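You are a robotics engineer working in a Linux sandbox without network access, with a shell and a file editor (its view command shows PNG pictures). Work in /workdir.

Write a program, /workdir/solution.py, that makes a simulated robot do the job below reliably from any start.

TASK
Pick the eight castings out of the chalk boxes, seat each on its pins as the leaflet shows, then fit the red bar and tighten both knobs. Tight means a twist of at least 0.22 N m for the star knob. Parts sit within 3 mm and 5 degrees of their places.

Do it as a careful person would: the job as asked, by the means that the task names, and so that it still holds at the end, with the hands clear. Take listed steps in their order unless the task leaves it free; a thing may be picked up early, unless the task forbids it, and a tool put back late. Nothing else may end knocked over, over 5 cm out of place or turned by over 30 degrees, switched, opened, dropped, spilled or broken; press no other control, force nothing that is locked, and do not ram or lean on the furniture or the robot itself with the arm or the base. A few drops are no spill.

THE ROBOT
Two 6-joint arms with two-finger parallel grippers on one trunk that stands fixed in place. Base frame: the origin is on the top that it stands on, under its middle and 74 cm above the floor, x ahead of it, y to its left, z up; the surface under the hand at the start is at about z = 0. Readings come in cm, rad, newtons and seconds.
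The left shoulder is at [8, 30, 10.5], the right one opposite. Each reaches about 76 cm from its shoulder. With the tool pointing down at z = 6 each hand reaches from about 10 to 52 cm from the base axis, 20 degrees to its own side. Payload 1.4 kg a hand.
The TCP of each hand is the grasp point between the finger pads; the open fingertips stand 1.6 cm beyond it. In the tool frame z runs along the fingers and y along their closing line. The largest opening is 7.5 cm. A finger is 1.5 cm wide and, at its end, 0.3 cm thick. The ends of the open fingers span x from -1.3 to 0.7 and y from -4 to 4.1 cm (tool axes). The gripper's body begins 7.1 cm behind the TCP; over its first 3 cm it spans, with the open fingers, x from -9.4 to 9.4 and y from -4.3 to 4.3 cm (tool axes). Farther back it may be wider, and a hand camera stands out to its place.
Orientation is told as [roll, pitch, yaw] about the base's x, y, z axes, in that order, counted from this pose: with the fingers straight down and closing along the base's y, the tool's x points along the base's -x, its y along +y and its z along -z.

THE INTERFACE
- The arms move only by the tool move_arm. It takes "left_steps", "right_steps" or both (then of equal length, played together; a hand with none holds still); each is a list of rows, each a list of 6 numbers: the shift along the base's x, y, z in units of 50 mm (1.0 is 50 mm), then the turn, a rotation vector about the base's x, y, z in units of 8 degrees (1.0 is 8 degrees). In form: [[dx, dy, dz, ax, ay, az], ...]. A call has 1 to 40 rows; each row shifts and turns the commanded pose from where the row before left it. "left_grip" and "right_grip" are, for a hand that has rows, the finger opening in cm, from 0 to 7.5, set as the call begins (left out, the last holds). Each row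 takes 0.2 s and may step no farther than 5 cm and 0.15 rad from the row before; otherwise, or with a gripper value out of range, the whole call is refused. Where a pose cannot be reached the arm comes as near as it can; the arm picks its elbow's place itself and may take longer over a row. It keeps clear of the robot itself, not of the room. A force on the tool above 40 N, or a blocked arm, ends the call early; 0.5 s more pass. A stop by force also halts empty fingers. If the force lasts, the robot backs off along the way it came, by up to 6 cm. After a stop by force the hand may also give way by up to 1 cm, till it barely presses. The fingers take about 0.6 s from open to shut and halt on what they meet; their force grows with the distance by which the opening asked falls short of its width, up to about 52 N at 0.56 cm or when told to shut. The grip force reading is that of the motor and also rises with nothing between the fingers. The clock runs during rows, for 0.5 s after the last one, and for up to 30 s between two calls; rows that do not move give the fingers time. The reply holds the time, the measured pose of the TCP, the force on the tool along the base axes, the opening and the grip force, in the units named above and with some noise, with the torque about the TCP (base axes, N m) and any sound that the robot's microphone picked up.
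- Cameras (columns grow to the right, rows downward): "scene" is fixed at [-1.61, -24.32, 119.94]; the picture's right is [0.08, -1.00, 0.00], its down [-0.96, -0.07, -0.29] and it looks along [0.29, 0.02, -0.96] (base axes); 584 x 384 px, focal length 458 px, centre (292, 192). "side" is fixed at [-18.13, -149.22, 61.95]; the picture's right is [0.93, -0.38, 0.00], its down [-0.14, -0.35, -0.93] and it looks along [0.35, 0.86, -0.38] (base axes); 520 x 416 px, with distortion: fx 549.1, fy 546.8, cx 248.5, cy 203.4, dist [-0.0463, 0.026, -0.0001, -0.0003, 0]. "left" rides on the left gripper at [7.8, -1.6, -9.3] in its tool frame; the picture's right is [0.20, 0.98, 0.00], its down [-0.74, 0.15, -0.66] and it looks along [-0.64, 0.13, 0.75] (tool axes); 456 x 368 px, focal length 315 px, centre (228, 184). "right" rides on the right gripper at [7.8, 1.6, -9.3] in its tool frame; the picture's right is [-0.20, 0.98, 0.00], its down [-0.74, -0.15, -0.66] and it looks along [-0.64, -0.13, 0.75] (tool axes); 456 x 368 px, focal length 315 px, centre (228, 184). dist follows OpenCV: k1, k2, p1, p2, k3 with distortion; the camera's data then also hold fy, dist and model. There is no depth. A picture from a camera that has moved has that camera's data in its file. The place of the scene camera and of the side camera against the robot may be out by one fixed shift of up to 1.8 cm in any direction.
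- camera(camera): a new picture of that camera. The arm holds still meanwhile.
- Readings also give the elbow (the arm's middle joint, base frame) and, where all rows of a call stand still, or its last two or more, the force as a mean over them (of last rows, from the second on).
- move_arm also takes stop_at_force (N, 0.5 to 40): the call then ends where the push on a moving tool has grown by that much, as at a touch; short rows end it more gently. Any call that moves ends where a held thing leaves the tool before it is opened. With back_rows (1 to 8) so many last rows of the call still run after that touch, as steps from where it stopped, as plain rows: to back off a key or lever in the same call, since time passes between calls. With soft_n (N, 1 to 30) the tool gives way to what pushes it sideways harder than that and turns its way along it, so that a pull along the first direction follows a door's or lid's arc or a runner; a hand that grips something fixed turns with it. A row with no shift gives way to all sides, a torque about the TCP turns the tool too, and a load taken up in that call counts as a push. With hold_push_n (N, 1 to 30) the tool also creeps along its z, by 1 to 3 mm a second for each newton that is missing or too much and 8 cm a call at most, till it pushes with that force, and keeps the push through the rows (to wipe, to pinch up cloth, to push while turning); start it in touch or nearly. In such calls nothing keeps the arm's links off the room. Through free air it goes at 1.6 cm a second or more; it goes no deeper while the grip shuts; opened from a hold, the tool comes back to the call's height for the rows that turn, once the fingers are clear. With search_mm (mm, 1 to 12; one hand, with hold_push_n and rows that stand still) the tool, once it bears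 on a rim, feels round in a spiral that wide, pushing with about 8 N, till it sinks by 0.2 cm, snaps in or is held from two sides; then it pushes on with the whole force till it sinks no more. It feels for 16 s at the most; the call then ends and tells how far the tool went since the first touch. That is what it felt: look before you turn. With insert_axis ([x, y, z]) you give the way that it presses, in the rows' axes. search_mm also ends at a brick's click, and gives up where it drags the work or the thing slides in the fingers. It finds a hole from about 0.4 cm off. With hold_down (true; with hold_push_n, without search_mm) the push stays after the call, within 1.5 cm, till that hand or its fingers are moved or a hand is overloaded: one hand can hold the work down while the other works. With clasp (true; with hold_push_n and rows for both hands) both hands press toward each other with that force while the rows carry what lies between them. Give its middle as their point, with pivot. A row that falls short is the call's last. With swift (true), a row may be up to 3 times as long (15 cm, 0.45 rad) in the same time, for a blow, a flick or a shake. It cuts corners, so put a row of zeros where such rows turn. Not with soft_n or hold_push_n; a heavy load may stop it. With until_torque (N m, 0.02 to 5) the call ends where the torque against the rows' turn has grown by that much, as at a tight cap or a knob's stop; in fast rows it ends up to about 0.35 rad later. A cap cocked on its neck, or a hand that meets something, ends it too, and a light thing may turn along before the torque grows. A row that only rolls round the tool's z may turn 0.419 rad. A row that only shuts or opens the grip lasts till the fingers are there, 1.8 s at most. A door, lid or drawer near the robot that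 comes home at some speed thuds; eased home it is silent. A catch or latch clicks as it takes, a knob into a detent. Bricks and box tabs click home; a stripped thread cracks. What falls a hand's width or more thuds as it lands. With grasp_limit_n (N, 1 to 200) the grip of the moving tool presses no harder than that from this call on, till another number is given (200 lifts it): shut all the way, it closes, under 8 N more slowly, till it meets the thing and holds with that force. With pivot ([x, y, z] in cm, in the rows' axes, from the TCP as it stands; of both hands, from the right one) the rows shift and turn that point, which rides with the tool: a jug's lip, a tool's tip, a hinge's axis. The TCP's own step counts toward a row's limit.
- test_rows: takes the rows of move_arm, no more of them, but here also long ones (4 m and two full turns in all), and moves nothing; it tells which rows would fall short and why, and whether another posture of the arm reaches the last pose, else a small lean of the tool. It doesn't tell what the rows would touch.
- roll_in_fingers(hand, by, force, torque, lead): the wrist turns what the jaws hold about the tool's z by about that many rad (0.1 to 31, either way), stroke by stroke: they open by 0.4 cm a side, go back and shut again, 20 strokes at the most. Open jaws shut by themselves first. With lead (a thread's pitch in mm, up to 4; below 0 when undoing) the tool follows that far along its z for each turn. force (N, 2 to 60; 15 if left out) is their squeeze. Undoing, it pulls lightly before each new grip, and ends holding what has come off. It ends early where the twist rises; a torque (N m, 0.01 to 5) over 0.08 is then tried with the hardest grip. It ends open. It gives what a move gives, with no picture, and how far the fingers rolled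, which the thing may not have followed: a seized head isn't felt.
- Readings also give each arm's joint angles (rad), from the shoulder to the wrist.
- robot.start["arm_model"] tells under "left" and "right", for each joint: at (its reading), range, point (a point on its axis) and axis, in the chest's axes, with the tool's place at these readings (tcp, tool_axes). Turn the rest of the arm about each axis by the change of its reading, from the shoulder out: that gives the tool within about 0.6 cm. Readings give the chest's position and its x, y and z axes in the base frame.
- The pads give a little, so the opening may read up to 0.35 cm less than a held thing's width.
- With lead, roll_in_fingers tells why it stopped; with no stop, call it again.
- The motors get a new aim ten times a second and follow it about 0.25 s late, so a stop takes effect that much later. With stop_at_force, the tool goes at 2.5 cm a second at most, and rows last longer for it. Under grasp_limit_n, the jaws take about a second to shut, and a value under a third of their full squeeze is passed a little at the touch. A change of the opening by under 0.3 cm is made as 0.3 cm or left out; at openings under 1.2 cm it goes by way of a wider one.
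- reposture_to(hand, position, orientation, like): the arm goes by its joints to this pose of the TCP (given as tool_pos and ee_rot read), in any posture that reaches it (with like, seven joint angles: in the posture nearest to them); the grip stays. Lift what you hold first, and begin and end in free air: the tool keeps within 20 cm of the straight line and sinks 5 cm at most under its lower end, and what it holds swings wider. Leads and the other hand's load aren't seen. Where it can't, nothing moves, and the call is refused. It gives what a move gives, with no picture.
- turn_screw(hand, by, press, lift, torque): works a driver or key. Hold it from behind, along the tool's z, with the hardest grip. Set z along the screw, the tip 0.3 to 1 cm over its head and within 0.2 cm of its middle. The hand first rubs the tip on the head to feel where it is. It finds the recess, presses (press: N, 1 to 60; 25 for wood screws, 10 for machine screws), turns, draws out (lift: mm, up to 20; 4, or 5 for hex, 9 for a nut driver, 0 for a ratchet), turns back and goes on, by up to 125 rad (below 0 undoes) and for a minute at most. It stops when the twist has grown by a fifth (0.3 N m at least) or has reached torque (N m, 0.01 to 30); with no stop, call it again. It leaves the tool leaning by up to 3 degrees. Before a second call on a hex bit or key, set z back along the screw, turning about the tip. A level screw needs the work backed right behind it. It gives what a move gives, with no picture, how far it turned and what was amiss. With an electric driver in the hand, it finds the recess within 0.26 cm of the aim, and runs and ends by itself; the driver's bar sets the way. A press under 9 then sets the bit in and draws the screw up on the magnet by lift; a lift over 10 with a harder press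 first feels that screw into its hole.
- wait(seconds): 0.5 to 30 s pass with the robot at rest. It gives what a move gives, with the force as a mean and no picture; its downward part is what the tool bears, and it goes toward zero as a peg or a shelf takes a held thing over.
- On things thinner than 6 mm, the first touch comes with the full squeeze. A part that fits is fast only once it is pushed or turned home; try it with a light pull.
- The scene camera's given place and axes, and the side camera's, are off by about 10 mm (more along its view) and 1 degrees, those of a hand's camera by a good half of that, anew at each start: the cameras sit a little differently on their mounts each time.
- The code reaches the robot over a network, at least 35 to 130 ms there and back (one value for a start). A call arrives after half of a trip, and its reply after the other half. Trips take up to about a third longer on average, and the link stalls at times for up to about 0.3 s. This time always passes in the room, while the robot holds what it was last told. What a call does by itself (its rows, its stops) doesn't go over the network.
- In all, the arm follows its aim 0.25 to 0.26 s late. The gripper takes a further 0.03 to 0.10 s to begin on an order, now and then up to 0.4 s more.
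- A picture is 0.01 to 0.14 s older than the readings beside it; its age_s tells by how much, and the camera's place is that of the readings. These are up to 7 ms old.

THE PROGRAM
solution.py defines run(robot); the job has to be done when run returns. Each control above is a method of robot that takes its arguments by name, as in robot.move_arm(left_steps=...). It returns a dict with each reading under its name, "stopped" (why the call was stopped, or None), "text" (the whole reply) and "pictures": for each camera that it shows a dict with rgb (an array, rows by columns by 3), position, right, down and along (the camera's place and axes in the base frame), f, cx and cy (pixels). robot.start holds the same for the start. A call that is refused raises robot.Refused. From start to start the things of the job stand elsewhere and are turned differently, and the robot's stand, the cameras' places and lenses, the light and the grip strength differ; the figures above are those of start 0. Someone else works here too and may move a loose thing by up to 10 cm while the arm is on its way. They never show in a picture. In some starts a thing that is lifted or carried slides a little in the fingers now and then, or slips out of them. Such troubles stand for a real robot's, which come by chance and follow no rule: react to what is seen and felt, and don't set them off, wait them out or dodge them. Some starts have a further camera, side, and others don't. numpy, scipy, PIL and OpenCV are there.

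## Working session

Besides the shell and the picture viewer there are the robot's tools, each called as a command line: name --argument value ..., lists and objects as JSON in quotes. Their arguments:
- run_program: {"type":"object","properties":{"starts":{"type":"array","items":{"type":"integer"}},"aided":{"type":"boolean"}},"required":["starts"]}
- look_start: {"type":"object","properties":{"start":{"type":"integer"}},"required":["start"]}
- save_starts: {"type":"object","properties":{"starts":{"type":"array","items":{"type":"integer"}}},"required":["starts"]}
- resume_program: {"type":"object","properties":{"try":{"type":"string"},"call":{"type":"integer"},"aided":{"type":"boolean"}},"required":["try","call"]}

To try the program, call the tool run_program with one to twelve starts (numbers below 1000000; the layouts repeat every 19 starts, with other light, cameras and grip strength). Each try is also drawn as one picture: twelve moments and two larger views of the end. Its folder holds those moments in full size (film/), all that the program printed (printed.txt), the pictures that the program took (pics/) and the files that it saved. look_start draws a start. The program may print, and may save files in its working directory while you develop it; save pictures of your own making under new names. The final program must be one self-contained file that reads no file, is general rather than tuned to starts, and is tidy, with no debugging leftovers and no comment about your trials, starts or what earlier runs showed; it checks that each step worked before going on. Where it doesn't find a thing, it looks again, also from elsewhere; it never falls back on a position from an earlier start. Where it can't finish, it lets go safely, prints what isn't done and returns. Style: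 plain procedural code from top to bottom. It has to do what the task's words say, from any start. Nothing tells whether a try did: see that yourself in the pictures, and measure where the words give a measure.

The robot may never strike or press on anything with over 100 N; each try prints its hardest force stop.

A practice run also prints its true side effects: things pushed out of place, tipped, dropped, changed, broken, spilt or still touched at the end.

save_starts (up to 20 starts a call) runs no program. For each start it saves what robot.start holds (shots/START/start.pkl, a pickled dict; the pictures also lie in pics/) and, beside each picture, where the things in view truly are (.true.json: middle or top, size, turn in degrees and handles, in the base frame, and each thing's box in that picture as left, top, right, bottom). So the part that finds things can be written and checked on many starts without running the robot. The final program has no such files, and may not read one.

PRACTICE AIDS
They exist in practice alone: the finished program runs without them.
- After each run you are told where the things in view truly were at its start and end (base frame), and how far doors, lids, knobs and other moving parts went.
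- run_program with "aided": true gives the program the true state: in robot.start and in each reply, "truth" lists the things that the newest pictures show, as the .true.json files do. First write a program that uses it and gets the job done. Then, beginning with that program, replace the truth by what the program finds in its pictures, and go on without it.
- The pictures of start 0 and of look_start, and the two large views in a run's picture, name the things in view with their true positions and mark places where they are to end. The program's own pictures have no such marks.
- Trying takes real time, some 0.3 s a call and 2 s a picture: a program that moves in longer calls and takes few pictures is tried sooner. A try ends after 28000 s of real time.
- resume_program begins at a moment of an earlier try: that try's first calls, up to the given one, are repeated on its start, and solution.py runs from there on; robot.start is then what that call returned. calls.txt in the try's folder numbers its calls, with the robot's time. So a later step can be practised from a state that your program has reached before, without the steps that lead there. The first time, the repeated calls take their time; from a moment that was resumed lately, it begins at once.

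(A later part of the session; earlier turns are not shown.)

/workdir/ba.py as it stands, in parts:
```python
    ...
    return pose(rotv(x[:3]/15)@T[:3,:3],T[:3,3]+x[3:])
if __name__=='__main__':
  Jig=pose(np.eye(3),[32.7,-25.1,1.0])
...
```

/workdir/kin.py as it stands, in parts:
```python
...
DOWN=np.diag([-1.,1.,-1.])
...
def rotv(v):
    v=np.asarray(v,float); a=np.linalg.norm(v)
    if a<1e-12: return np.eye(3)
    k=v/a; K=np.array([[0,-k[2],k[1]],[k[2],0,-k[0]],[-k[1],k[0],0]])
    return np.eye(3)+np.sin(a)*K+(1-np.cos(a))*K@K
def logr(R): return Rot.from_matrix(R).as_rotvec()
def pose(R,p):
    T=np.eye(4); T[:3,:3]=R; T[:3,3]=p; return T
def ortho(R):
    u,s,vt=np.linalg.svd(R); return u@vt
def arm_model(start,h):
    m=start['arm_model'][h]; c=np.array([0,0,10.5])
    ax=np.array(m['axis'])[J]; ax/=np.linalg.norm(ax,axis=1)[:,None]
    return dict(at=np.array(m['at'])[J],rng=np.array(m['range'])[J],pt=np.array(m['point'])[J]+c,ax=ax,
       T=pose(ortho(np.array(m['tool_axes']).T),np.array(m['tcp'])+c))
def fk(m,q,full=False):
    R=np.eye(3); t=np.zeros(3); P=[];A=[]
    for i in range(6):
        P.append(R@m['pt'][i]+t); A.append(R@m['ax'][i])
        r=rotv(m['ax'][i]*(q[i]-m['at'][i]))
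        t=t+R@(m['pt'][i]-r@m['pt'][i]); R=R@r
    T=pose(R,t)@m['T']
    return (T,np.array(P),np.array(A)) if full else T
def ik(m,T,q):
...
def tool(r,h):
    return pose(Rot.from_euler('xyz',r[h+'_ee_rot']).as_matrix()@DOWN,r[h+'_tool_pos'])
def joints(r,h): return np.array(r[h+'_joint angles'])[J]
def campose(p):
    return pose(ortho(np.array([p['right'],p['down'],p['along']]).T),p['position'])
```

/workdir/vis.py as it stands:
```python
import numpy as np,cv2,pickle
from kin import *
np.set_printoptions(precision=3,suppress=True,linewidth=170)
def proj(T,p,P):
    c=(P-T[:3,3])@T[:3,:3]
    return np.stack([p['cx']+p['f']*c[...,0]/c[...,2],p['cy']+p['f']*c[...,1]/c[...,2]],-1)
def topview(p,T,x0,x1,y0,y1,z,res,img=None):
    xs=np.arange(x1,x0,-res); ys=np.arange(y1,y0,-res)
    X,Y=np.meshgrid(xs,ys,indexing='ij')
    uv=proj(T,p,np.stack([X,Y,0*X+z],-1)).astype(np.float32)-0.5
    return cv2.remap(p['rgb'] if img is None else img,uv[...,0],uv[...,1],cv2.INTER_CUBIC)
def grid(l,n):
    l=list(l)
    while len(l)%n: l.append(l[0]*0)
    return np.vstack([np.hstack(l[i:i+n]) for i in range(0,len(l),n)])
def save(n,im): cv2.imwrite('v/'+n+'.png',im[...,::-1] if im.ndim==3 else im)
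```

View /workdir/v/a.png

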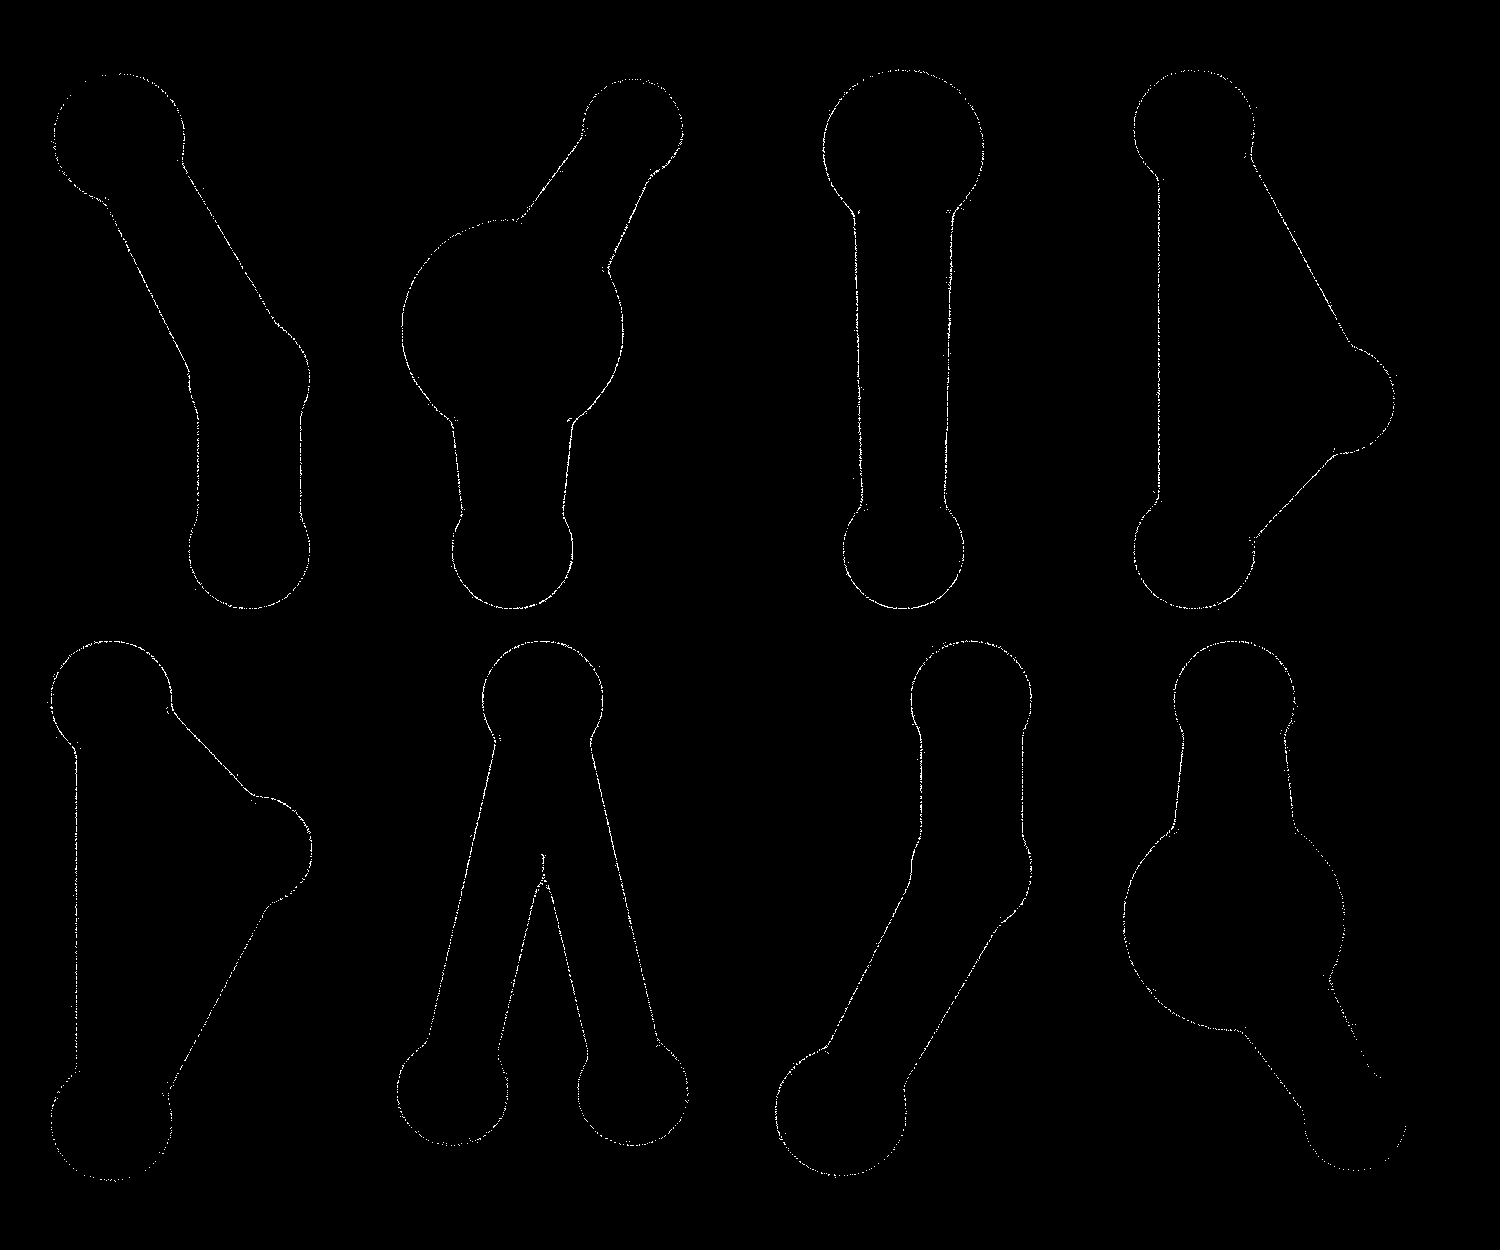

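```bash
cd /workdir
cat > ba4.py <<'E'
from ba import *
views,C,w,intr=pickle.load(open('ba2.pkl','rb'))
sc=1/1.0062; R3=rotv([0,0,-0.0030]); off=np.array([-.063,.06,0])
V=[]
for i,p,T,uv in views:
    q=dict(p); q['f']=p['f']*(1+intr[0]); q['cx']+=intr[1]; q['cy']+=intr[2]
    V.append((i,q,pose(R3@T[:3,:3],R3@(T[:3,3]-off)*sc)))
pickle.dump(V,open('V.pkl','wb'))
Cc=((C[:,:2]-off[:2])@R3[:2,:2].T*sc)
def sl(p,T,c,half=2.2,z0=-1.2,z1=5.6,res=.02):
    d=c-T[:2,3]; d/=np.linalg.norm(d); n=np.array([d[1],-d[0]])
    Z,S=np.meshgrid(np.arange(z1,z0,-res),np.arange(-half,half,res),indexing='ij')
    uv=proj(T,p,np.stack([c[0]+S*n[0],c[1]+S*n[1],Z],-1)).astype(np.float32)-.5
    im=cv2.remap(p['rgb'],uv[...,0],uv[...,1],cv2.INTER_CUBIC)
    for z in np.arange(-1,5.5,.5):
        y=int((z1-z)/res); cv2.line(im,(0,y),(int(2*half/res) if z%1==0 else 30,y),(255,0,0),1); 
        if z%1==0: cv2.putText(im,'%d'%z,(2,y-2),0,.4,(255,255,255))
    for x in np.arange(-2,2.1,.5): cv2.line(im,(int((x+half)/res),0),(int((x+half)/res),20),(255,255,0))
    return im
if __name__=='__main__':
  D={i:(p,T) for i,p,T in V}
  ims=[]
  for name,c,i in [('A0',Cc[0],12),('A2',Cc[2],12),('A1',Cc[1],12),('B0',Cc[3],9),('B1',Cc[4],9),('B2',Cc[5],10),('C0',Cc[6],9),('C1',Cc[7],9),('D1',Cc[9],10),('F1',Cc[15],28),('F2',Cc[16],28),('G2',Cc[19],8),('H1',Cc[21],28),('post',np.array([0,15.8]),12),('post',np.array([0,15.8]),19),('post',np.array([0,-15.8]),28)]:
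    im=sl(*D[i],c); cv2.putText(im,name,(150,40),0,.6,(0,255,0),2); ims.append(im)
  save('a',grid(ims,8))
E
python3 ba4.py
```

```text
(no output)
```

View /workdir/v/a.png

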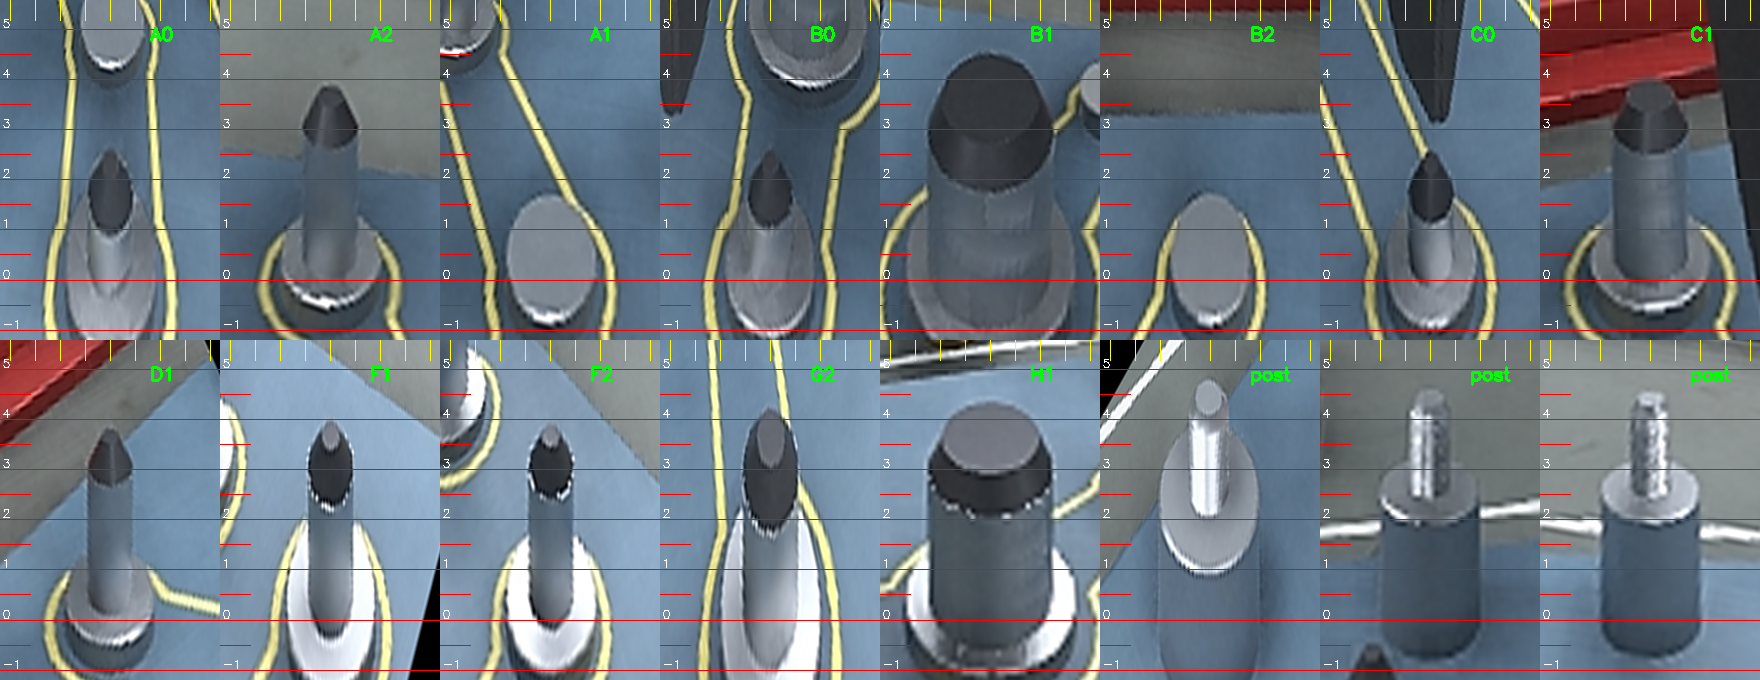

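```bash
cd /workdir
cat > cal.py <<'E'
from vis import *
from scipy.optimize import least_squares
s,log=pickle.load(open('runs/003_start10/log.pkl','rb'))
V=pickle.load(open('V.pkl','rb'))
m=arm_model(s,'right')
CAM=pose(ortho(np.array([[-.2025,-.738,-.6435],[.9793,-.1527,-.133],[0,-.657,.754]])),[7.75,1.55,-9.33])
Q=[];q=np.array([0,.4,1.3,1.3,1.57,0])
for i,p,T in V:
    qq,e=ik(m,campose(p)@np.linalg.inv(CAM),q); Q.append(qq)
    qc,e=ik(m,log[i]['cmd'],q); Q[-1]=(qq,qc)
def dpose(x): return pose(rotv(x[:3]),x[3:6])
def grav(q):
    T,P,A=fk(m,q,True)
    c=[(P[1]+P[2])/2,(P[2]+P[3])/2,P[3],P[4],(P[5]+T[:3,3])/2*.6+P[5]*.4]; M=[1.5,1.0,.45,.4,.7]
    tau=np.zeros(6)
    for j in range(1,6):
        for k in range(j-1,5): tau[j]+=A[j]@np.cross(c[k]-P[j],[0,0,-9.81*M[k]])/100
    return tau
def res(x,use):
    Jig=pose(rotv([0,0,x[3]]),x[:3]); out=[]
    for (i,p,T),(q,qc) in zip(V,Q):
        dq=x[10:16]*use[0]+x[16:22]*grav(q)*use[1]+x[22:28]*np.tanh((qc-q)/.003)*use[2]
        C=fk(m,q+dq)@CAM@dpose(x[4:10]); D=Jig@T
        out.append(np.r_[(D[:3,3]-C[:3,3]),np.degrees(logr(D[:3,:3]@C[:3,:3].T))/4])
    return np.r_[np.ravel(out),x[4:7]*3,x[7:10]*.1,x[10:28]*.3]
for use in [(0,0,0),(1,0,0),(1,1,0),(1,0,1),(1,1,1)]:
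    o=least_squares(res,np.r_[32,-24,1,np.zeros(25)],args=(use,),loss='soft_l1',f_scale=.1)
    r=o.fun[:-24].reshape(-1,6)*[1,1,1,4,4,4]
    print(use,'rms',r.std(0),'\n jig',o.x[:4],'cam',np.degrees(o.x[4:7]),o.x[7:10],'\n off',np.degrees(o.x[10:16]),'g',np.degrees(o.x[16:22]),'bl',np.degrees(o.x[22:28]))
print(r)
print(np.array([np.r_[np.degrees(qc-q),grav(q)] for q,qc in Q])[:14])
E
python3 cal.py
```

```text
(0, 0, 0) rms [0.05  0.144 0.141 0.736 0.531 0.108] 
 jig [ 32.229 -25.162   0.671  -0.001] cam [-1.451  1.505 -0.461] [-1.217 -0.253  0.712] 
 off [0. 0. 0. 0. 0. 0.] g [0. 0. 0. 0. 0. 0.] bl [0. 0. 0. 0. 0. 0.]
(1, 0, 0) rms [0.048 0.083 0.038 0.337 0.18  0.107] 
 jig [ 32.9   -26.932   0.551  -0.068] cam [-0.213  0.129  0.828] [-0.839 -0.237  0.516] 
 off [-3.891  0.036  0.009 -1.658  0.333 -1.929] g [0. 0. 0. 0. 0. 0.] bl [0. 0. 0. 0. 0. 0.]
(1, 1, 0) rms [0.047 0.082 0.035 0.33  0.159 0.107] 
 jig [ 32.875 -26.697   0.601  -0.059] cam [-0.351  0.16   0.86 ] [-0.832 -0.246  0.548] 
 off [-3.396  0.087  3.59  -1.507  0.35  -1.941] g [-0.    -0.001 -0.73   0.945 -2.023 -3.836] bl [0. 0. 0. 0. 0. 0.]
(1, 0, 1) rms [0.044 0.047 0.029 0.245 0.139 0.103] 
 jig [ 32.895 -26.74    0.568  -0.062] cam [-0.214  0.13   0.845] [-0.865 -0.31   0.615] 
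 off [-3.524  0.066 -0.334 -1.347  0.316 -1.816] g [ 0.  0.  0. -0.  0.  0.] bl [-0.187 -0.053 -0.035 -0.103  0.221 -0.079]
(1, 1, 1) rms [0.045 0.047 0.027 0.242 0.126 0.101] 
 jig [ 32.862 -26.421   0.478  -0.05 ] cam [-0.253  0.144  0.857] [-0.862 -0.374  0.69 ] 
 off [-2.846  0.115  1.87  -1.39   0.323 -1.821] g [ 0.    -0.002 -0.437  0.988 -0.575 -1.899] bl [-0.184 -0.048 -0.036 -0.099  0.223 -0.079]
[[-0.03  -0.046  0.032  0.293 -0.028 -0.158]
 [ 0.023  0.05   0.052  0.338 -0.022  0.101]
 [ 0.02   0.133  0.027  0.158  0.243 -0.019]
 [ 0.055 -0.023 -0.019 -0.065 -0.078 -0.208]
 [-0.094  0.006 -0.009  0.049 -0.092 -0.013]
 [ 0.033 -0.031  0.039  0.09   0.043  0.068]
 [-0.083 -0.059 -0.046  0.046 -0.442 -0.128]
 [-0.074  0.011  0.007  0.081 -0.16   0.088]
 [-0.035  0.005  0.036  0.003 -0.007  0.07 ]
 [ 0.015  0.     0.018  0.02  -0.066  0.047]
 [ 0.042 -0.032 -0.01  -0.074 -0.115 -0.14 ]
 [ 0.012  0.025  0.008 -0.095  0.037  0.039]
 [-0.009 -0.023  0.003 -0.138 -0.069 -0.077]
 [-0.034  0.007 -0.023 -0.016 -0.158  0.052]
 [-0.033 -0.083 -0.016  0.026 -0.114 -0.148]
 [ 0.024 -0.013  0.008  0.114  0.01   0.028]
 [ 0.068 -0.013  0.054  0.02   0.211  0.021]
 [ 0.011  0.009 -0.008  0.009 -0.052  0.111]
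 [ 0.026 -0.017 -0.029  0.093 -0.018  0.042]
 [-0.026 -0.026 -0.027 -0.085 -0.054  0.051]
 [-0.056  0.084 -0.023 -0.087 -0.085  0.058]
 [-0.059  0.006  0.044 -0.059 -0.16  -0.099]
 [ 0.084  0.051 -0.024 -0.832 -0.017 -0.244]
 [-0.01   0.02  -0.023 -0.056  0.037  0.115]
 [-0.006  0.023 -0.031 -0.077  0.053  0.041]
 [-0.008  0.031 -0.009 -0.04  -0.013  0.051]
 [ 0.013  0.041 -0.032 -0.015  0.08   0.057]
 [ 0.038  0.033 -0.013 -0.042  0.061  0.068]
 [ 0.002 -0.112  0.006  0.856  0.195  0.139]
 [ 0.067 -0.043  0.021 -0.001  0.044 -0.06 ]]
[[-0.602  0.306 -1.287  0.734  0.874  0.133  0.     5.679  5.13   0.061  0.026 -0.001]
 [-0.641  1.248 -1.808  1.476  0.811 -1.245  0.     7.491  5.142  0.087  0.025 -0.002]
 [-0.564  1.508 -1.648 -1.487  0.664 -1.062  0.     8.169  5.308  0.256  0.022 -0.003]
 [-0.347 -2.003  1.491  0.944  0.352  0.448  0.     7.199  5.149  0.086  0.047 -0.001]
 [-0.319 -0.668  0.333  0.023 -0.305 -1.082  0.     5.707  5.125  0.058 -0.014  0.   ]
 [ 0.229  1.228 -1.291 -0.781 -0.269  0.581  0.     7.991  5.114  0.046 -0.013  0.   ]
 [-0.269  1.595 -1.672  1.435  0.247  0.574  0.     9.039  5.153  0.103  0.038 -0.001]
 [-0.83  -0.7    0.052 -1.008  0.1   -1.212  0.     4.555  5.034  0.03   0.025  0.001]
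 [-0.871  1.516 -2.413 -0.01   0.048 -1.271  0.     6.449  5.06   0.046  0.02   0.   ]
 [-0.594  1.407 -1.632  1.622  0.006 -0.92   0.     8.753  5.163  0.098  0.016 -0.   ]
 [-0.197  1.278 -1.42   1.442  0.193  0.677  0.     9.427  5.171  0.099  0.032 -0.001]
 [ 0.093 -1.576  0.889 -1.242  0.256  0.696  0.     7.655  5.06   0.028  0.038  0.001]
 [-0.014 -1.708  1.092 -1.257  0.359  0.642  0.     5.682  5.037  0.033  0.048  0.001]
 [-0.93  -1.139  1.033 -0.714 -0.249 -1.522  0.     4.434  5.06   0.046 -0.007  0.   ]]
```

```bash
cd /workdir; cat > dev.py <<'E'
import pickle,time
import numpy as np
exec(open('/workdir/kin.py').read())
np.set_printoptions(precision=3,suppress=True,linewidth=150)
class Dev:
    def __init__(s,robot,h):
        s.robot=robot;s.h=h;s.m=arm_model(robot.start,h);s.r=robot.start;s.cmd=tool(robot.start,h);s.log=[]
    def go(s,T,grip=None,hold=0,step=4,tag='',**kw):
        C=s.cmd;h=s.h
        d=T[:3,3]-C[:3,3]; w=logr(T[:3,:3]@C[:3,:3].T)
        n=int(max(1,np.ceil(np.linalg.norm(d)/step),np.ceil(np.linalg.norm(w)/.14)))
        kw[h+'_steps']=[list(np.r_[d/n/5,np.degrees(w)/n/8])]*n+[[0]*6]*hold
        if grip is not None: kw[h+'_grip']=grip
        r=s.robot.move_arm(**kw); s.r=r; s.cmd=T; r['cmd']=T; r['tag']=tag; s.log.append(r)
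        if r['stopped']: print('STOP',r['stopped'])
        return r
    def P(s,x,y,z,yaw=0,lean=0):
        az=np.arctan2(y-s.m['pt'][0][1],x-6)
        return pose(rotv(np.radians(lean)*np.array([np.sin(az),-np.cos(az),0]))@rotv([0,0,np.radians(yaw)])@DOWN,[x,y,z])
    def pic(s,tag='',cam=None):
        r=s.robot.camera(camera=cam or s.h); r['tag']=tag; r['before']={k:v for k,v in s.r.items() if k not in('pictures','before')}; s.log.append(r); return r
    def save(s): pickle.dump((s.robot.start,s.log),open('log.pkl','wb'))
E
cat > solution.py <<'E'
exec(open('/workdir/dev.py').read())
def run(robot):
    d=Dev(robot,'right'); go,P,pic=d.go,d.P,d.pic
    go(P(30,-45,14)); go(P(33,-20,8),hold=2)
    q0,_=ik(d.m,d.cmd,joints(d.r,'right'))
    sg=np.array([1,1,-1,1,1,1.])
    for a in list(np.arange(0,3.1,.3))+list(np.arange(2.7,-3.1,-.3)):
        go(fk(d.m,q0+np.radians(a)*sg),tag='stair')
    for k in range(3): go(d.cmd,hold=2,tag='hold')
    for a in [3,-3,2,-2,2,0,1.5,1.7,1.9,-1.5,-1.7,0]:
        go(fk(d.m,q0+np.radians(a)*sg),tag='step'); go(d.cmd,hold=2,tag='hold')
    go(P(33,-20,10))
    for g in [7.5,6,4.5,3,2,1.2,0]:
        go(d.cmd,grip=g,hold=2); pic('finger')
    go(d.cmd,grip=7.5)
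    for name,(x,y),yaws in [('Lc',(27.2,-2),(90,45,135)),('Rh',(28.6,11.3),(90,45,135)),('dl',(16.4,2.1),(90,45,135)),('knob',(24.9,-46.4),(0,-90)),('wb',(30,-55.9),(-90,-45,0)),('Rc',(11,-47.9),(-90,-45)),('Ls',(46.4,-68.1),(-45,0))]:
        for yaw in yaws:
            lean=35 if name=='Ls' else 8 if name=='Rh' else 0
            go(P(x,y,9,yaw,lean)); 
            go(P(x,y,5,yaw,lean),hold=1); pic(name)
            go(P(x,y,9,yaw,lean))
    d.save()
E
```

```text
(no output)
```

run_program --starts '[10]'

```text
start 10: the program ran to its end; ended at 141 s after 148 calls; force stops 0; side effects: none; picture: runs/004_start10/film.png
truly, at the start (base frame, cm): left-hand steering arm middle [46.4, -68.1, 1.0], turned 18.0 degrees; right-hand hub carrier middle [28.6, 11.3, 1.0], turned -111.0 degrees; drop link middle [16.4, 2.1, 1.0], turned 173.0 degrees; right-hand caliper bracket middle [11.0, -47.9, 1.0], turned 141.0 degrees; left-hand caliper bracket middle [27.2, -2.0, 1.0], turned 145.0 degrees; wishbone middle [30.0, -55.9, 1.0], turned -117.0 degrees; right-hand steering arm middle [38.6, 25.4, 1.0], turned -177.0 degrees; left-hand hub carrier middle [16.7, -67.1, 1.0], turned 99.0 degrees; keeper bar middle [49.8, -35.8, 1.2], turned -91.0 degrees; star knob middle [50.0, -3.4, 1.4], turned -148.0 degrees; star knob middle [24.9, -46.4, 1.4], turned -97.0 degrees; calculator middle [66.5, 31.0, 1.0], turned -102.0 degrees
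truly, at the end (base frame, cm): left-hand steering arm middle [46.4, -68.1, 1.0], turned 18.0 degrees; right-hand hub carrier middle [28.7, 11.4, 1.0], turned -111.0 degrees; drop link middle [16.4, 2.1, 1.0], turned 173.0 degrees; right-hand caliper bracket middle [11.0, -47.9, 1.0], turned 141.0 degrees; left-hand caliper bracket middle [27.2, -2.0, 1.0], turned 145.0 degrees; wishbone middle [30.0, -55.9, 1.0], turned -117.0 degrees; right-hand steering arm middle [38.6, 25.4, 1.0], turned -177.0 degrees; left-hand hub carrier middle [16.7, -67.1, 1.0], turned 99.0 degrees; keeper bar middle [49.8, -35.8, 1.2], turned -91.0 degrees; star knob middle [50.0, -3.4, 1.4], turned -148.0 degrees; star knob middle [24.9, -46.4, 1.4], turned -97.0 degrees; tape measure middle [68.5, -81.0, 3.3], turned -60.0 degrees; calculator middle [66.5, 31.0, 1.0], turned -102.0 degrees
```

```bash
cd /workdir; cat > a1.py <<'E'
from vis import *
s,log=pickle.load(open('runs/004_start10/log.pkl','rb'))
m=arm_model(s,'right'); q0=None
np.set_printoptions(precision=2)
X=[];Y=[]
for r in log:
    if 'cmd' not in r: continue
    q=joints(r,'right'); qc,_=ik(m,r['cmd'],q); qi,_=ik(m,tool(r,'right'),q)
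    T,P,A=fk(m,q,True); Jm=np.vstack([np.cross(A,T[:3,3]-P).T/100,A.T])
    tau=Jm.T@np.r_[r.get('right_mean force',r['right_wrist_force']),r['right_torque']]
    X.append(qc-q);Y.append(tau)
    if r['tag'] in('stair','hold','step'):
        if q0 is None: q0=q
        print(r['tag'][:3],np.degrees(qc-q0),np.degrees(q-q0),tau)
X=np.array(X);Y=np.array(Y)
for j in range(6):
    c=np.polyfit(Y[:,j],np.degrees(X[:,j]),1); print(j,c,np.std(np.polyval(c,Y[:,j])-np.degrees(X[:,j])),57.3/c[0])
ims=[]
for r in log:
    if r['pictures']:
        im=cv2.rotate(r['pictures']['right']['rgb'],cv2.ROTATE_180).copy(); cv2.putText(im,f"{len(ims)} {r['tag']} {r['before']['right_finger_gap']}",(5,25),0,0.6,(0,255,255),2); ims.append(im)
save('a',grid([ims[i] for i in [0,2,4,6,7,8,10,13,16,18,21,23]],4))
E
python3 a1.py
```

```text
sta [-0.04  1.5  -2.15 -0.75  0.9   0.87] [0. 0. 0. 0. 0. 0.] [ 0.01  0.45  1.41  0.97  0.03 -0.07]
sta [ 0.26  1.8  -2.45 -0.45  1.2   1.17] [ 0.    0.4  -0.69  0.    0.11  0.29] [-0.01  0.27  1.39  1.1  -0.   -0.13]
sta [ 0.56  2.1  -2.75 -0.15  1.5   1.47] [ 0.29  0.97 -1.49  0.11  0.52  0.69] [-0.17  0.32  1.06  0.68  0.09 -0.09]
sta [ 0.86  2.4  -3.05  0.15  1.8   1.77] [ 0.57  1.09 -1.49  0.11  0.92  1.03] [-0.02  0.34  0.83  0.47  0.01 -0.05]
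sta [ 1.16  2.7  -3.35  0.45  2.1   2.07] [ 0.57  1.32 -1.78  0.11  1.09  1.32] [-0.29  0.35  1.44  1.    0.21 -0.16]
sta [ 1.46  3.   -3.65  0.75  2.4   2.37] [ 1.09  1.72 -2.01  0.23  1.49  1.43] [-0.16  0.52  1.61  1.01  0.14 -0.15]
sta [ 1.76  3.3  -3.95  1.05  2.7   2.67] [ 1.38  1.78 -2.29  0.23  1.72  1.6 ] [-0.41  0.56  1.69  1.03  0.26 -0.16]
sta [ 2.06  3.6  -4.25  1.35  3.    2.97] [ 1.6   2.29 -2.81  0.29  1.89  1.89] [ 0.06  0.32  1.43  0.99 -0.01 -0.1 ]
sta [ 2.36  3.9  -4.55  1.65  3.3   3.27] [ 2.12  2.58 -2.98  0.29  2.52  2.52] [-0.35  0.66  1.52  0.78  0.23 -0.18]
sta [ 2.66  4.2  -4.85  1.95  3.6   3.57] [ 2.12  2.58 -2.98  0.29  2.58  2.64] [ 0.03  0.54  1.41  0.77  0.03 -0.11]
sta [ 2.96  4.5  -5.15  2.25  3.9   3.87] [ 2.52  3.09 -3.38  0.63  2.92  3.09] [-0.01  0.38  1.47  1.    0.   -0.1 ]
sta [ 2.66  4.2  -4.85  1.95  3.6   3.57] [ 2.52  3.09 -3.61  0.8   2.98  3.09] [-0.06  0.24  1.2   0.83  0.03 -0.08]
sta [ 2.36  3.9  -4.54  1.64  3.3   3.27] [ 2.41  3.09 -3.61  0.8   2.92  3.09] [ 0.08  0.18  1.26  0.95 -0.09 -0.03]
sta [ 2.06  3.6  -4.25  1.35  3.    2.97] [ 2.18  3.09 -3.72  0.8   2.92  3.09] [ 0.1   0.24  1.13  0.75 -0.07 -0.02]
sta [ 1.76  3.3  -3.95  1.05  2.7   2.67] [ 2.18  3.09 -3.61  0.63  2.81  3.04] [ 0.23 -0.09 -0.31 -0.2  -0.16  0.05]
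sta [ 1.46  3.   -3.65  0.75  2.4   2.37] [ 2.18  3.09 -3.61  0.63  2.81  3.04] [ 0.08  0.14  0.22  0.08 -0.05  0.01]
sta [ 1.16  2.7  -3.35  0.45  2.1   2.07] [ 1.72  3.09 -3.61  0.63  2.69  3.04] [ 0.24  0.15 -0.04 -0.14 -0.15  0.04]
sta [ 0.86  2.4  -3.05  0.15  1.8   1.77] [ 1.38  3.09 -3.61  0.52  2.69  2.64] [ 0.03 -0.14 -0.62 -0.43 -0.    0.07]
sta [ 0.56  2.1  -2.75 -0.15  1.5   1.47] [ 0.97  2.98 -3.61  0.52  2.52  2.23] [ 0.28 -0.34 -0.93 -0.53 -0.2   0.14]
sta [ 0.26  1.8  -2.45 -0.45  1.2   1.17] [ 0.8   2.98 -3.38  0.52  2.52  1.89] [ 0.11 -0.05 -0.74 -0.58 -0.05  0.12]
sta [-0.04  1.5  -2.15 -0.75  0.9   0.87] [ 0.4   2.98 -2.98  0.52  2.12  1.89] [-0.08 -0.37 -1.29 -0.82  0.03  0.12]
sta [-0.34  1.2  -1.85 -1.05  0.6   0.57] [ 0.    2.98 -2.81  0.23  1.72  1.49] [-0.02 -0.32 -1.46 -1.05 -0.02  0.09]
sta [-0.64  0.9  -1.55 -1.35  0.3   0.27] [-0.23  2.92 -2.69  0.11  1.49  1.2 ] [ 0.12 -0.06 -0.96 -0.74 -0.07  0.11]
sta [-0.94  0.6  -1.25 -1.65  0.   -0.03] [-0.52  2.29 -2.41 -0.11  1.2   0.8 ] [ 0.48 -0.22 -1.27 -0.93 -0.31  0.16]
sta [-1.24  0.3  -0.95 -1.95 -0.3  -0.33] [-1.03  2.29 -2.18 -0.4   0.69  0.4 ] [ 0.06 -0.32 -1.14 -0.71 -0.06  0.11]
sta [-1.54 -0.   -0.65 -2.25 -0.6  -0.63] [-1.32  1.49 -1.49 -0.8   0.4   0.  ] [-0.05 -0.43 -1.27 -0.73 -0.02  0.11]
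sta [-1.84 -0.3  -0.35 -2.55 -0.9  -0.93] [-1.32  1.49 -1.49 -0.97  0.29  0.  ] [ 0.01 -0.09 -1.09 -0.86 -0.04  0.19]
sta [-2.14 -0.6  -0.05 -2.85 -1.2  -1.23] [-1.6   0.97 -0.97 -1.38 -0.11 -0.4 ] [ 0.15 -0.08 -0.96 -0.76 -0.06  0.1 ]
sta [-2.44 -0.9   0.25 -3.15 -1.5  -1.53] [-1.89  0.92 -0.97 -1.49 -0.17 -0.69] [ 0.16 -0.19 -1.22 -0.89 -0.11  0.19]
sta [-2.74 -1.2   0.55 -3.45 -1.8  -1.83] [-2.12  0.52 -0.57 -1.89 -0.52 -0.86] [ 0.07 -0.26 -1.07 -0.7  -0.02  0.06]
sta [-3.04 -1.5   0.85 -3.75 -2.1  -2.13] [-2.52  0.17 -0.11 -2.41 -0.92 -1.26] [-0.27 -0.17 -1.23 -0.92  0.13  0.08]
hol [-3.04 -1.5   0.85 -3.75 -2.1  -2.13] [-2.58  0.17 -0.11 -2.52 -0.92 -1.38] [ 0.06 -0.35 -1.28 -0.83 -0.08  0.16]
hol [-3.04 -1.5   0.85 -3.75 -2.1  -2.13] [-2.58  0.17 -0.11 -2.52 -0.92 -1.38] [ 0.03 -0.23 -1.2  -0.82 -0.03  0.1 ]
hol [-3.04 -1.5   0.85 -3.75 -2.1  -2.13] [-2.58  0.11 -0.11 -2.52 -0.92 -1.38] [ 0.07 -0.31 -1.26 -0.85 -0.08  0.09]
ste [ 2.96  4.5  -5.15  2.25  3.9   3.87] [ 2.69  3.61 -4.01  0.4   2.41  2.69] [-0.19  0.46  1.27  0.72  0.13 -0.12]
hol [ 2.96  4.5  -5.15  2.25  3.9   3.87] [ 2.69  3.61 -4.18  1.03  2.98  3.32] [-0.04  0.47  1.44  0.85  0.01 -0.12]
ste [-3.04 -1.5   0.85 -3.75 -2.1  -2.13] [-2.81  0.11 -0.4  -1.72 -0.29 -0.57] [-0.01 -0.27 -1.12 -0.72 -0.02  0.1 ]
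hol [-3.04 -1.5   0.85 -3.75 -2.1  -2.13] [-2.81  0.11 -0.4  -2.12 -0.97 -1.2 ] [ 0.04 -0.34 -1.23 -0.76 -0.03  0.11]
ste [ 1.96  3.5  -4.15  1.25  2.9   2.87] [ 2.12  2.18 -2.58 -0.8   1.49  1.72] [ 0.37  0.46  1.39  0.82 -0.15 -0.07]
hol [ 1.96  3.5  -4.15  1.25  2.9   2.87] [ 2.12  2.18 -2.69 -0.17  2.01  2.23] [ 0.04  0.45  1.41  0.81 -0.02 -0.05]
ste [-2.04 -0.5  -0.15 -2.75 -1.1  -1.13] [-1.72  1.49 -1.38 -0.92  0.4   0.29] [ 0.06 -0.54 -1.54 -0.9  -0.07  0.14]
hol [-2.04 -0.5  -0.15 -2.75 -1.1  -1.13] [-1.72  1.09 -1.2  -1.38 -0.11 -0.17] [-0.04 -0.19 -1.15 -0.82 -0.01  0.1 ]
ste [ 1.96  3.5  -4.15  1.25  2.9   2.87] [ 1.89  2.18 -3.09 -0.17  1.49  1.72] [ 0.05  0.36  1.07  0.62 -0.01 -0.07]
hol [ 1.96  3.5  -4.15  1.25  2.9   2.87] [ 1.89  2.29 -3.21  0.23  1.83  2.12] [ 0.02  0.28  1.1   0.67 -0.02 -0.11]
ste [-0.04  1.5  -2.15 -0.75  0.9   0.87] [ 0.4   2.18 -3.09 -0.11  1.6   1.72] [ 0.27 -0.44 -0.93 -0.46 -0.19  0.12]
hol [-0.04  1.5  -2.15 -0.75  0.9   0.87] [ 0.29  2.18 -3.09 -0.11  1.49  1.6 ] [ 0.04 -0.25 -0.69 -0.42 -0.03  0.1 ]
ste [ 1.46  3.   -3.65  0.75  2.4   2.37] [ 1.2   2.29 -3.21  0.11  1.83  1.72] [-0.19  0.34  1.47  1.    0.16 -0.17]
hol [ 1.46  3.   -3.65  0.75  2.4   2.37] [ 1.2   2.29 -3.21  0.23  1.83  1.83] [-0.09  0.37  1.28  0.81  0.06 -0.12]
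ste [ 1.66  3.2  -3.85  0.95  2.6   2.57] [ 1.32  2.29 -3.21  0.11  1.83  1.89] [ 0.08  0.47  1.13  0.58  0.01 -0.1 ]
hol [ 1.66  3.2  -3.85  0.95  2.6   2.57] [ 1.32  2.29 -3.21  0.11  1.83  1.89] [-0.06  0.23  1.06  0.73  0.1  -0.13]
ste [ 1.86  3.4  -4.05  1.15  2.8   2.77] [ 1.49  2.29 -3.21  0.23  1.83  2.12] [-0.12  0.1   0.87  0.67  0.04 -0.09]
hol [ 1.86  3.4  -4.05  1.15  2.8   2.77] [ 1.49  2.29 -3.32  0.23  1.83  2.23] [-0.15  0.24  1.02  0.67  0.08 -0.12]
ste [-1.54 -0.   -0.65 -2.25 -0.6  -0.63] [-1.2   2.01 -2.01 -0.4   0.92  0.52] [-0.27 -0.33 -1.11 -0.69  0.16  0.02]
hol [-1.54 -0.   -0.65 -2.25 -0.6  -0.63] [-1.2   1.89 -2.01 -0.57  0.52  0.11] [ 0.   -0.25 -1.2  -0.83 -0.04  0.13]
ste [-1.74 -0.2  -0.45 -2.45 -0.8  -0.83] [-1.32  1.32 -1.38 -0.97  0.29 -0.11] [-0.03 -0.23 -1.47 -1.08  0.03  0.12]
hol [-1.74 -0.2  -0.45 -2.45 -0.8  -0.83] [-1.32  1.32 -1.38 -1.2   0.23 -0.11] [ 0.   -0.29 -1.25 -0.83 -0.03  0.08]
ste [-0.04  1.5  -2.15 -0.75  0.9   0.87] [-0.4   1.32 -1.38 -0.97  0.4   0.  ] [-0.13  0.11  0.44  0.28  0.09 -0.07]
hol [-0.04  1.5  -2.15 -0.75  0.9   0.87] [-0.4   1.32 -1.49 -0.97  0.4   0.  ] [-0.1   0.32  0.66  0.31  0.08 -0.07]
0 [-0.73 -0.07] 0.3268844349145955 -78.39123850095164
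1 [ 1.46 -0.31] 1.1010703692987316 39.173187370734595
2 [-0.83 -0.12] 0.6074020508381401 -68.81653993918997
3 [1.09 0.14] 1.4213332151753448 52.47507703165121
4 [ 1.11 -0.08] 0.89149501763709 51.733307357357916
5 [-3.91 -0.13] 0.9798223475979904 -14.666167008658066
```

View /workdir/v/a.png

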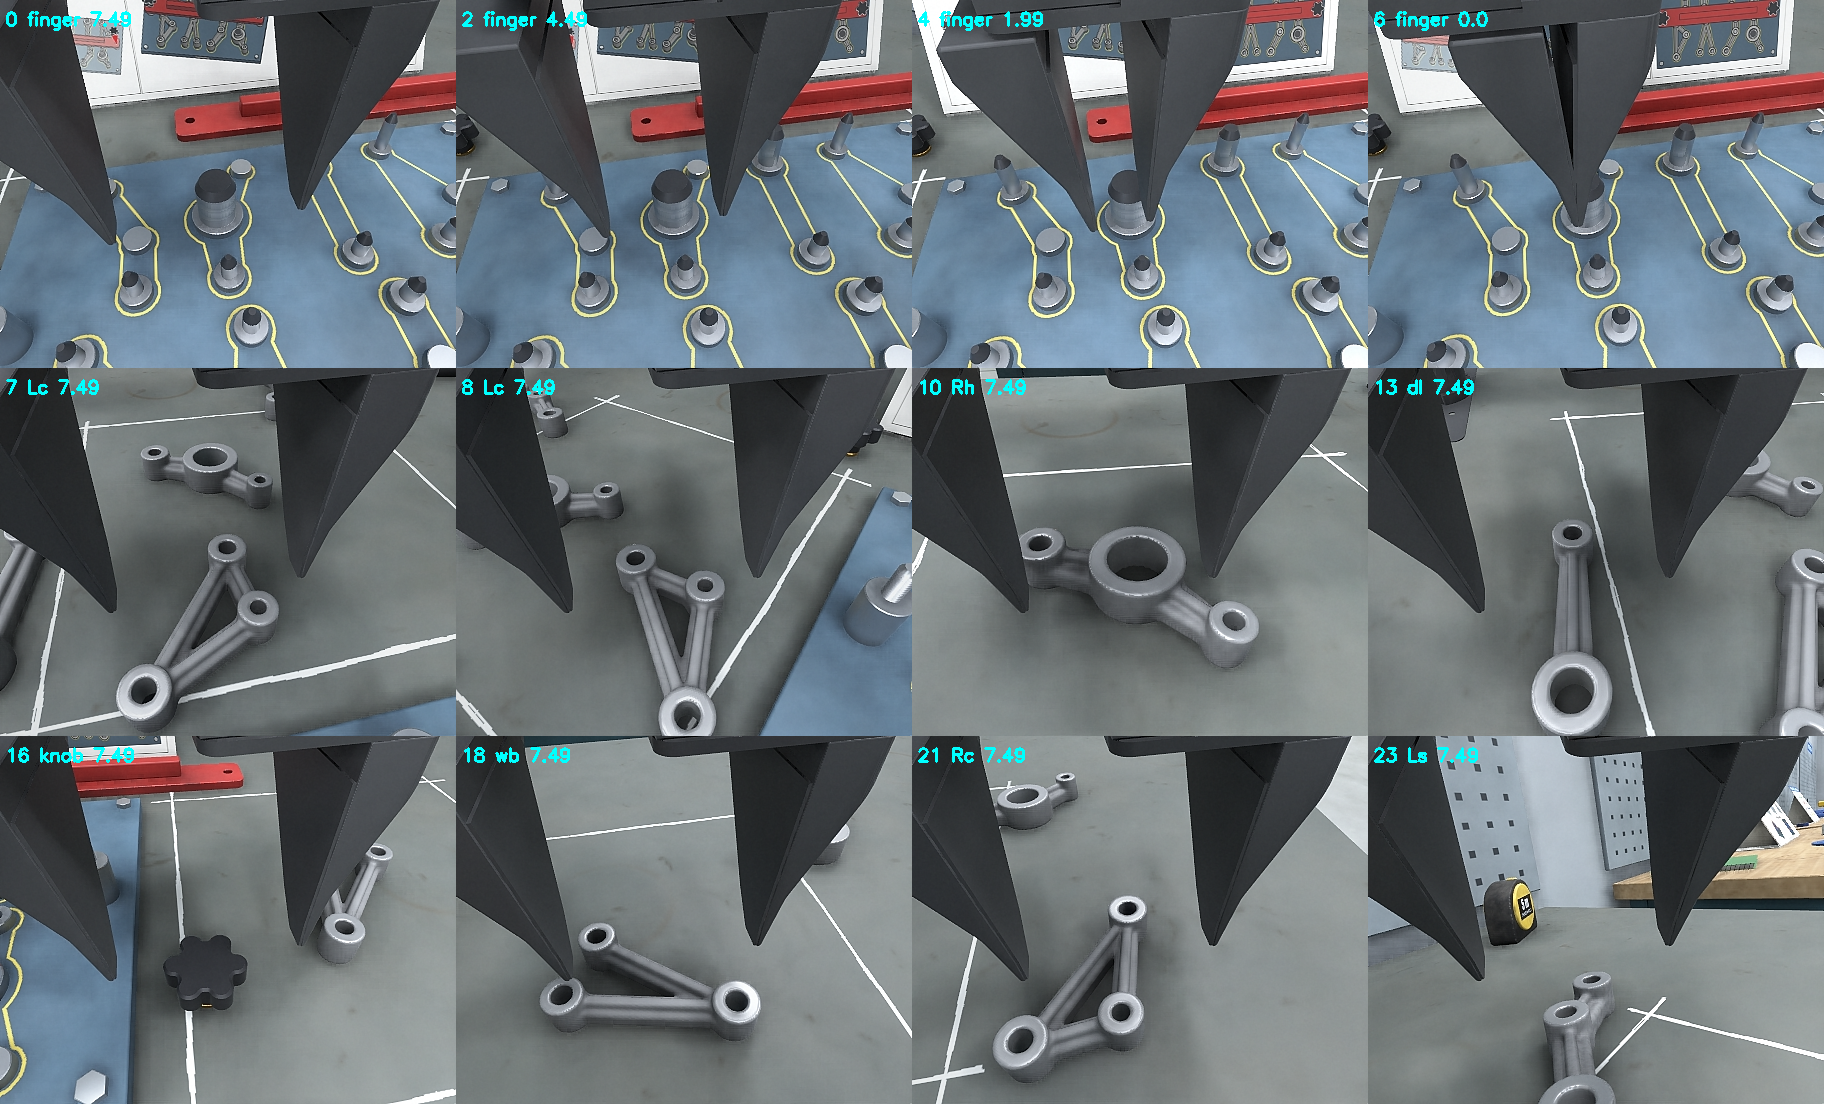

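```bash
cd /workdir
python3 -c "
from vis import *
s,log=pickle.load(open('runs/004_start10/log.pkl','rb'))
ims=[cv2.rotate(r['pictures']['right']['rgb'],cv2.ROTATE_180) for r in log if r['pictures']]
def crop(i,x,y,w=220,h=200): return cv2.resize(ims[i][y:y+h,x:x+w],None,fx=2.7,fy=2.7,interpolation=cv2.INTER_CUBIC)
save('a',grid([crop(7,90,160),crop(10,130,130),crop(13,100,140),crop(16,100,140),crop(18,85,150),crop(23,90,168)],3))
"

```

```text
(no output)
```

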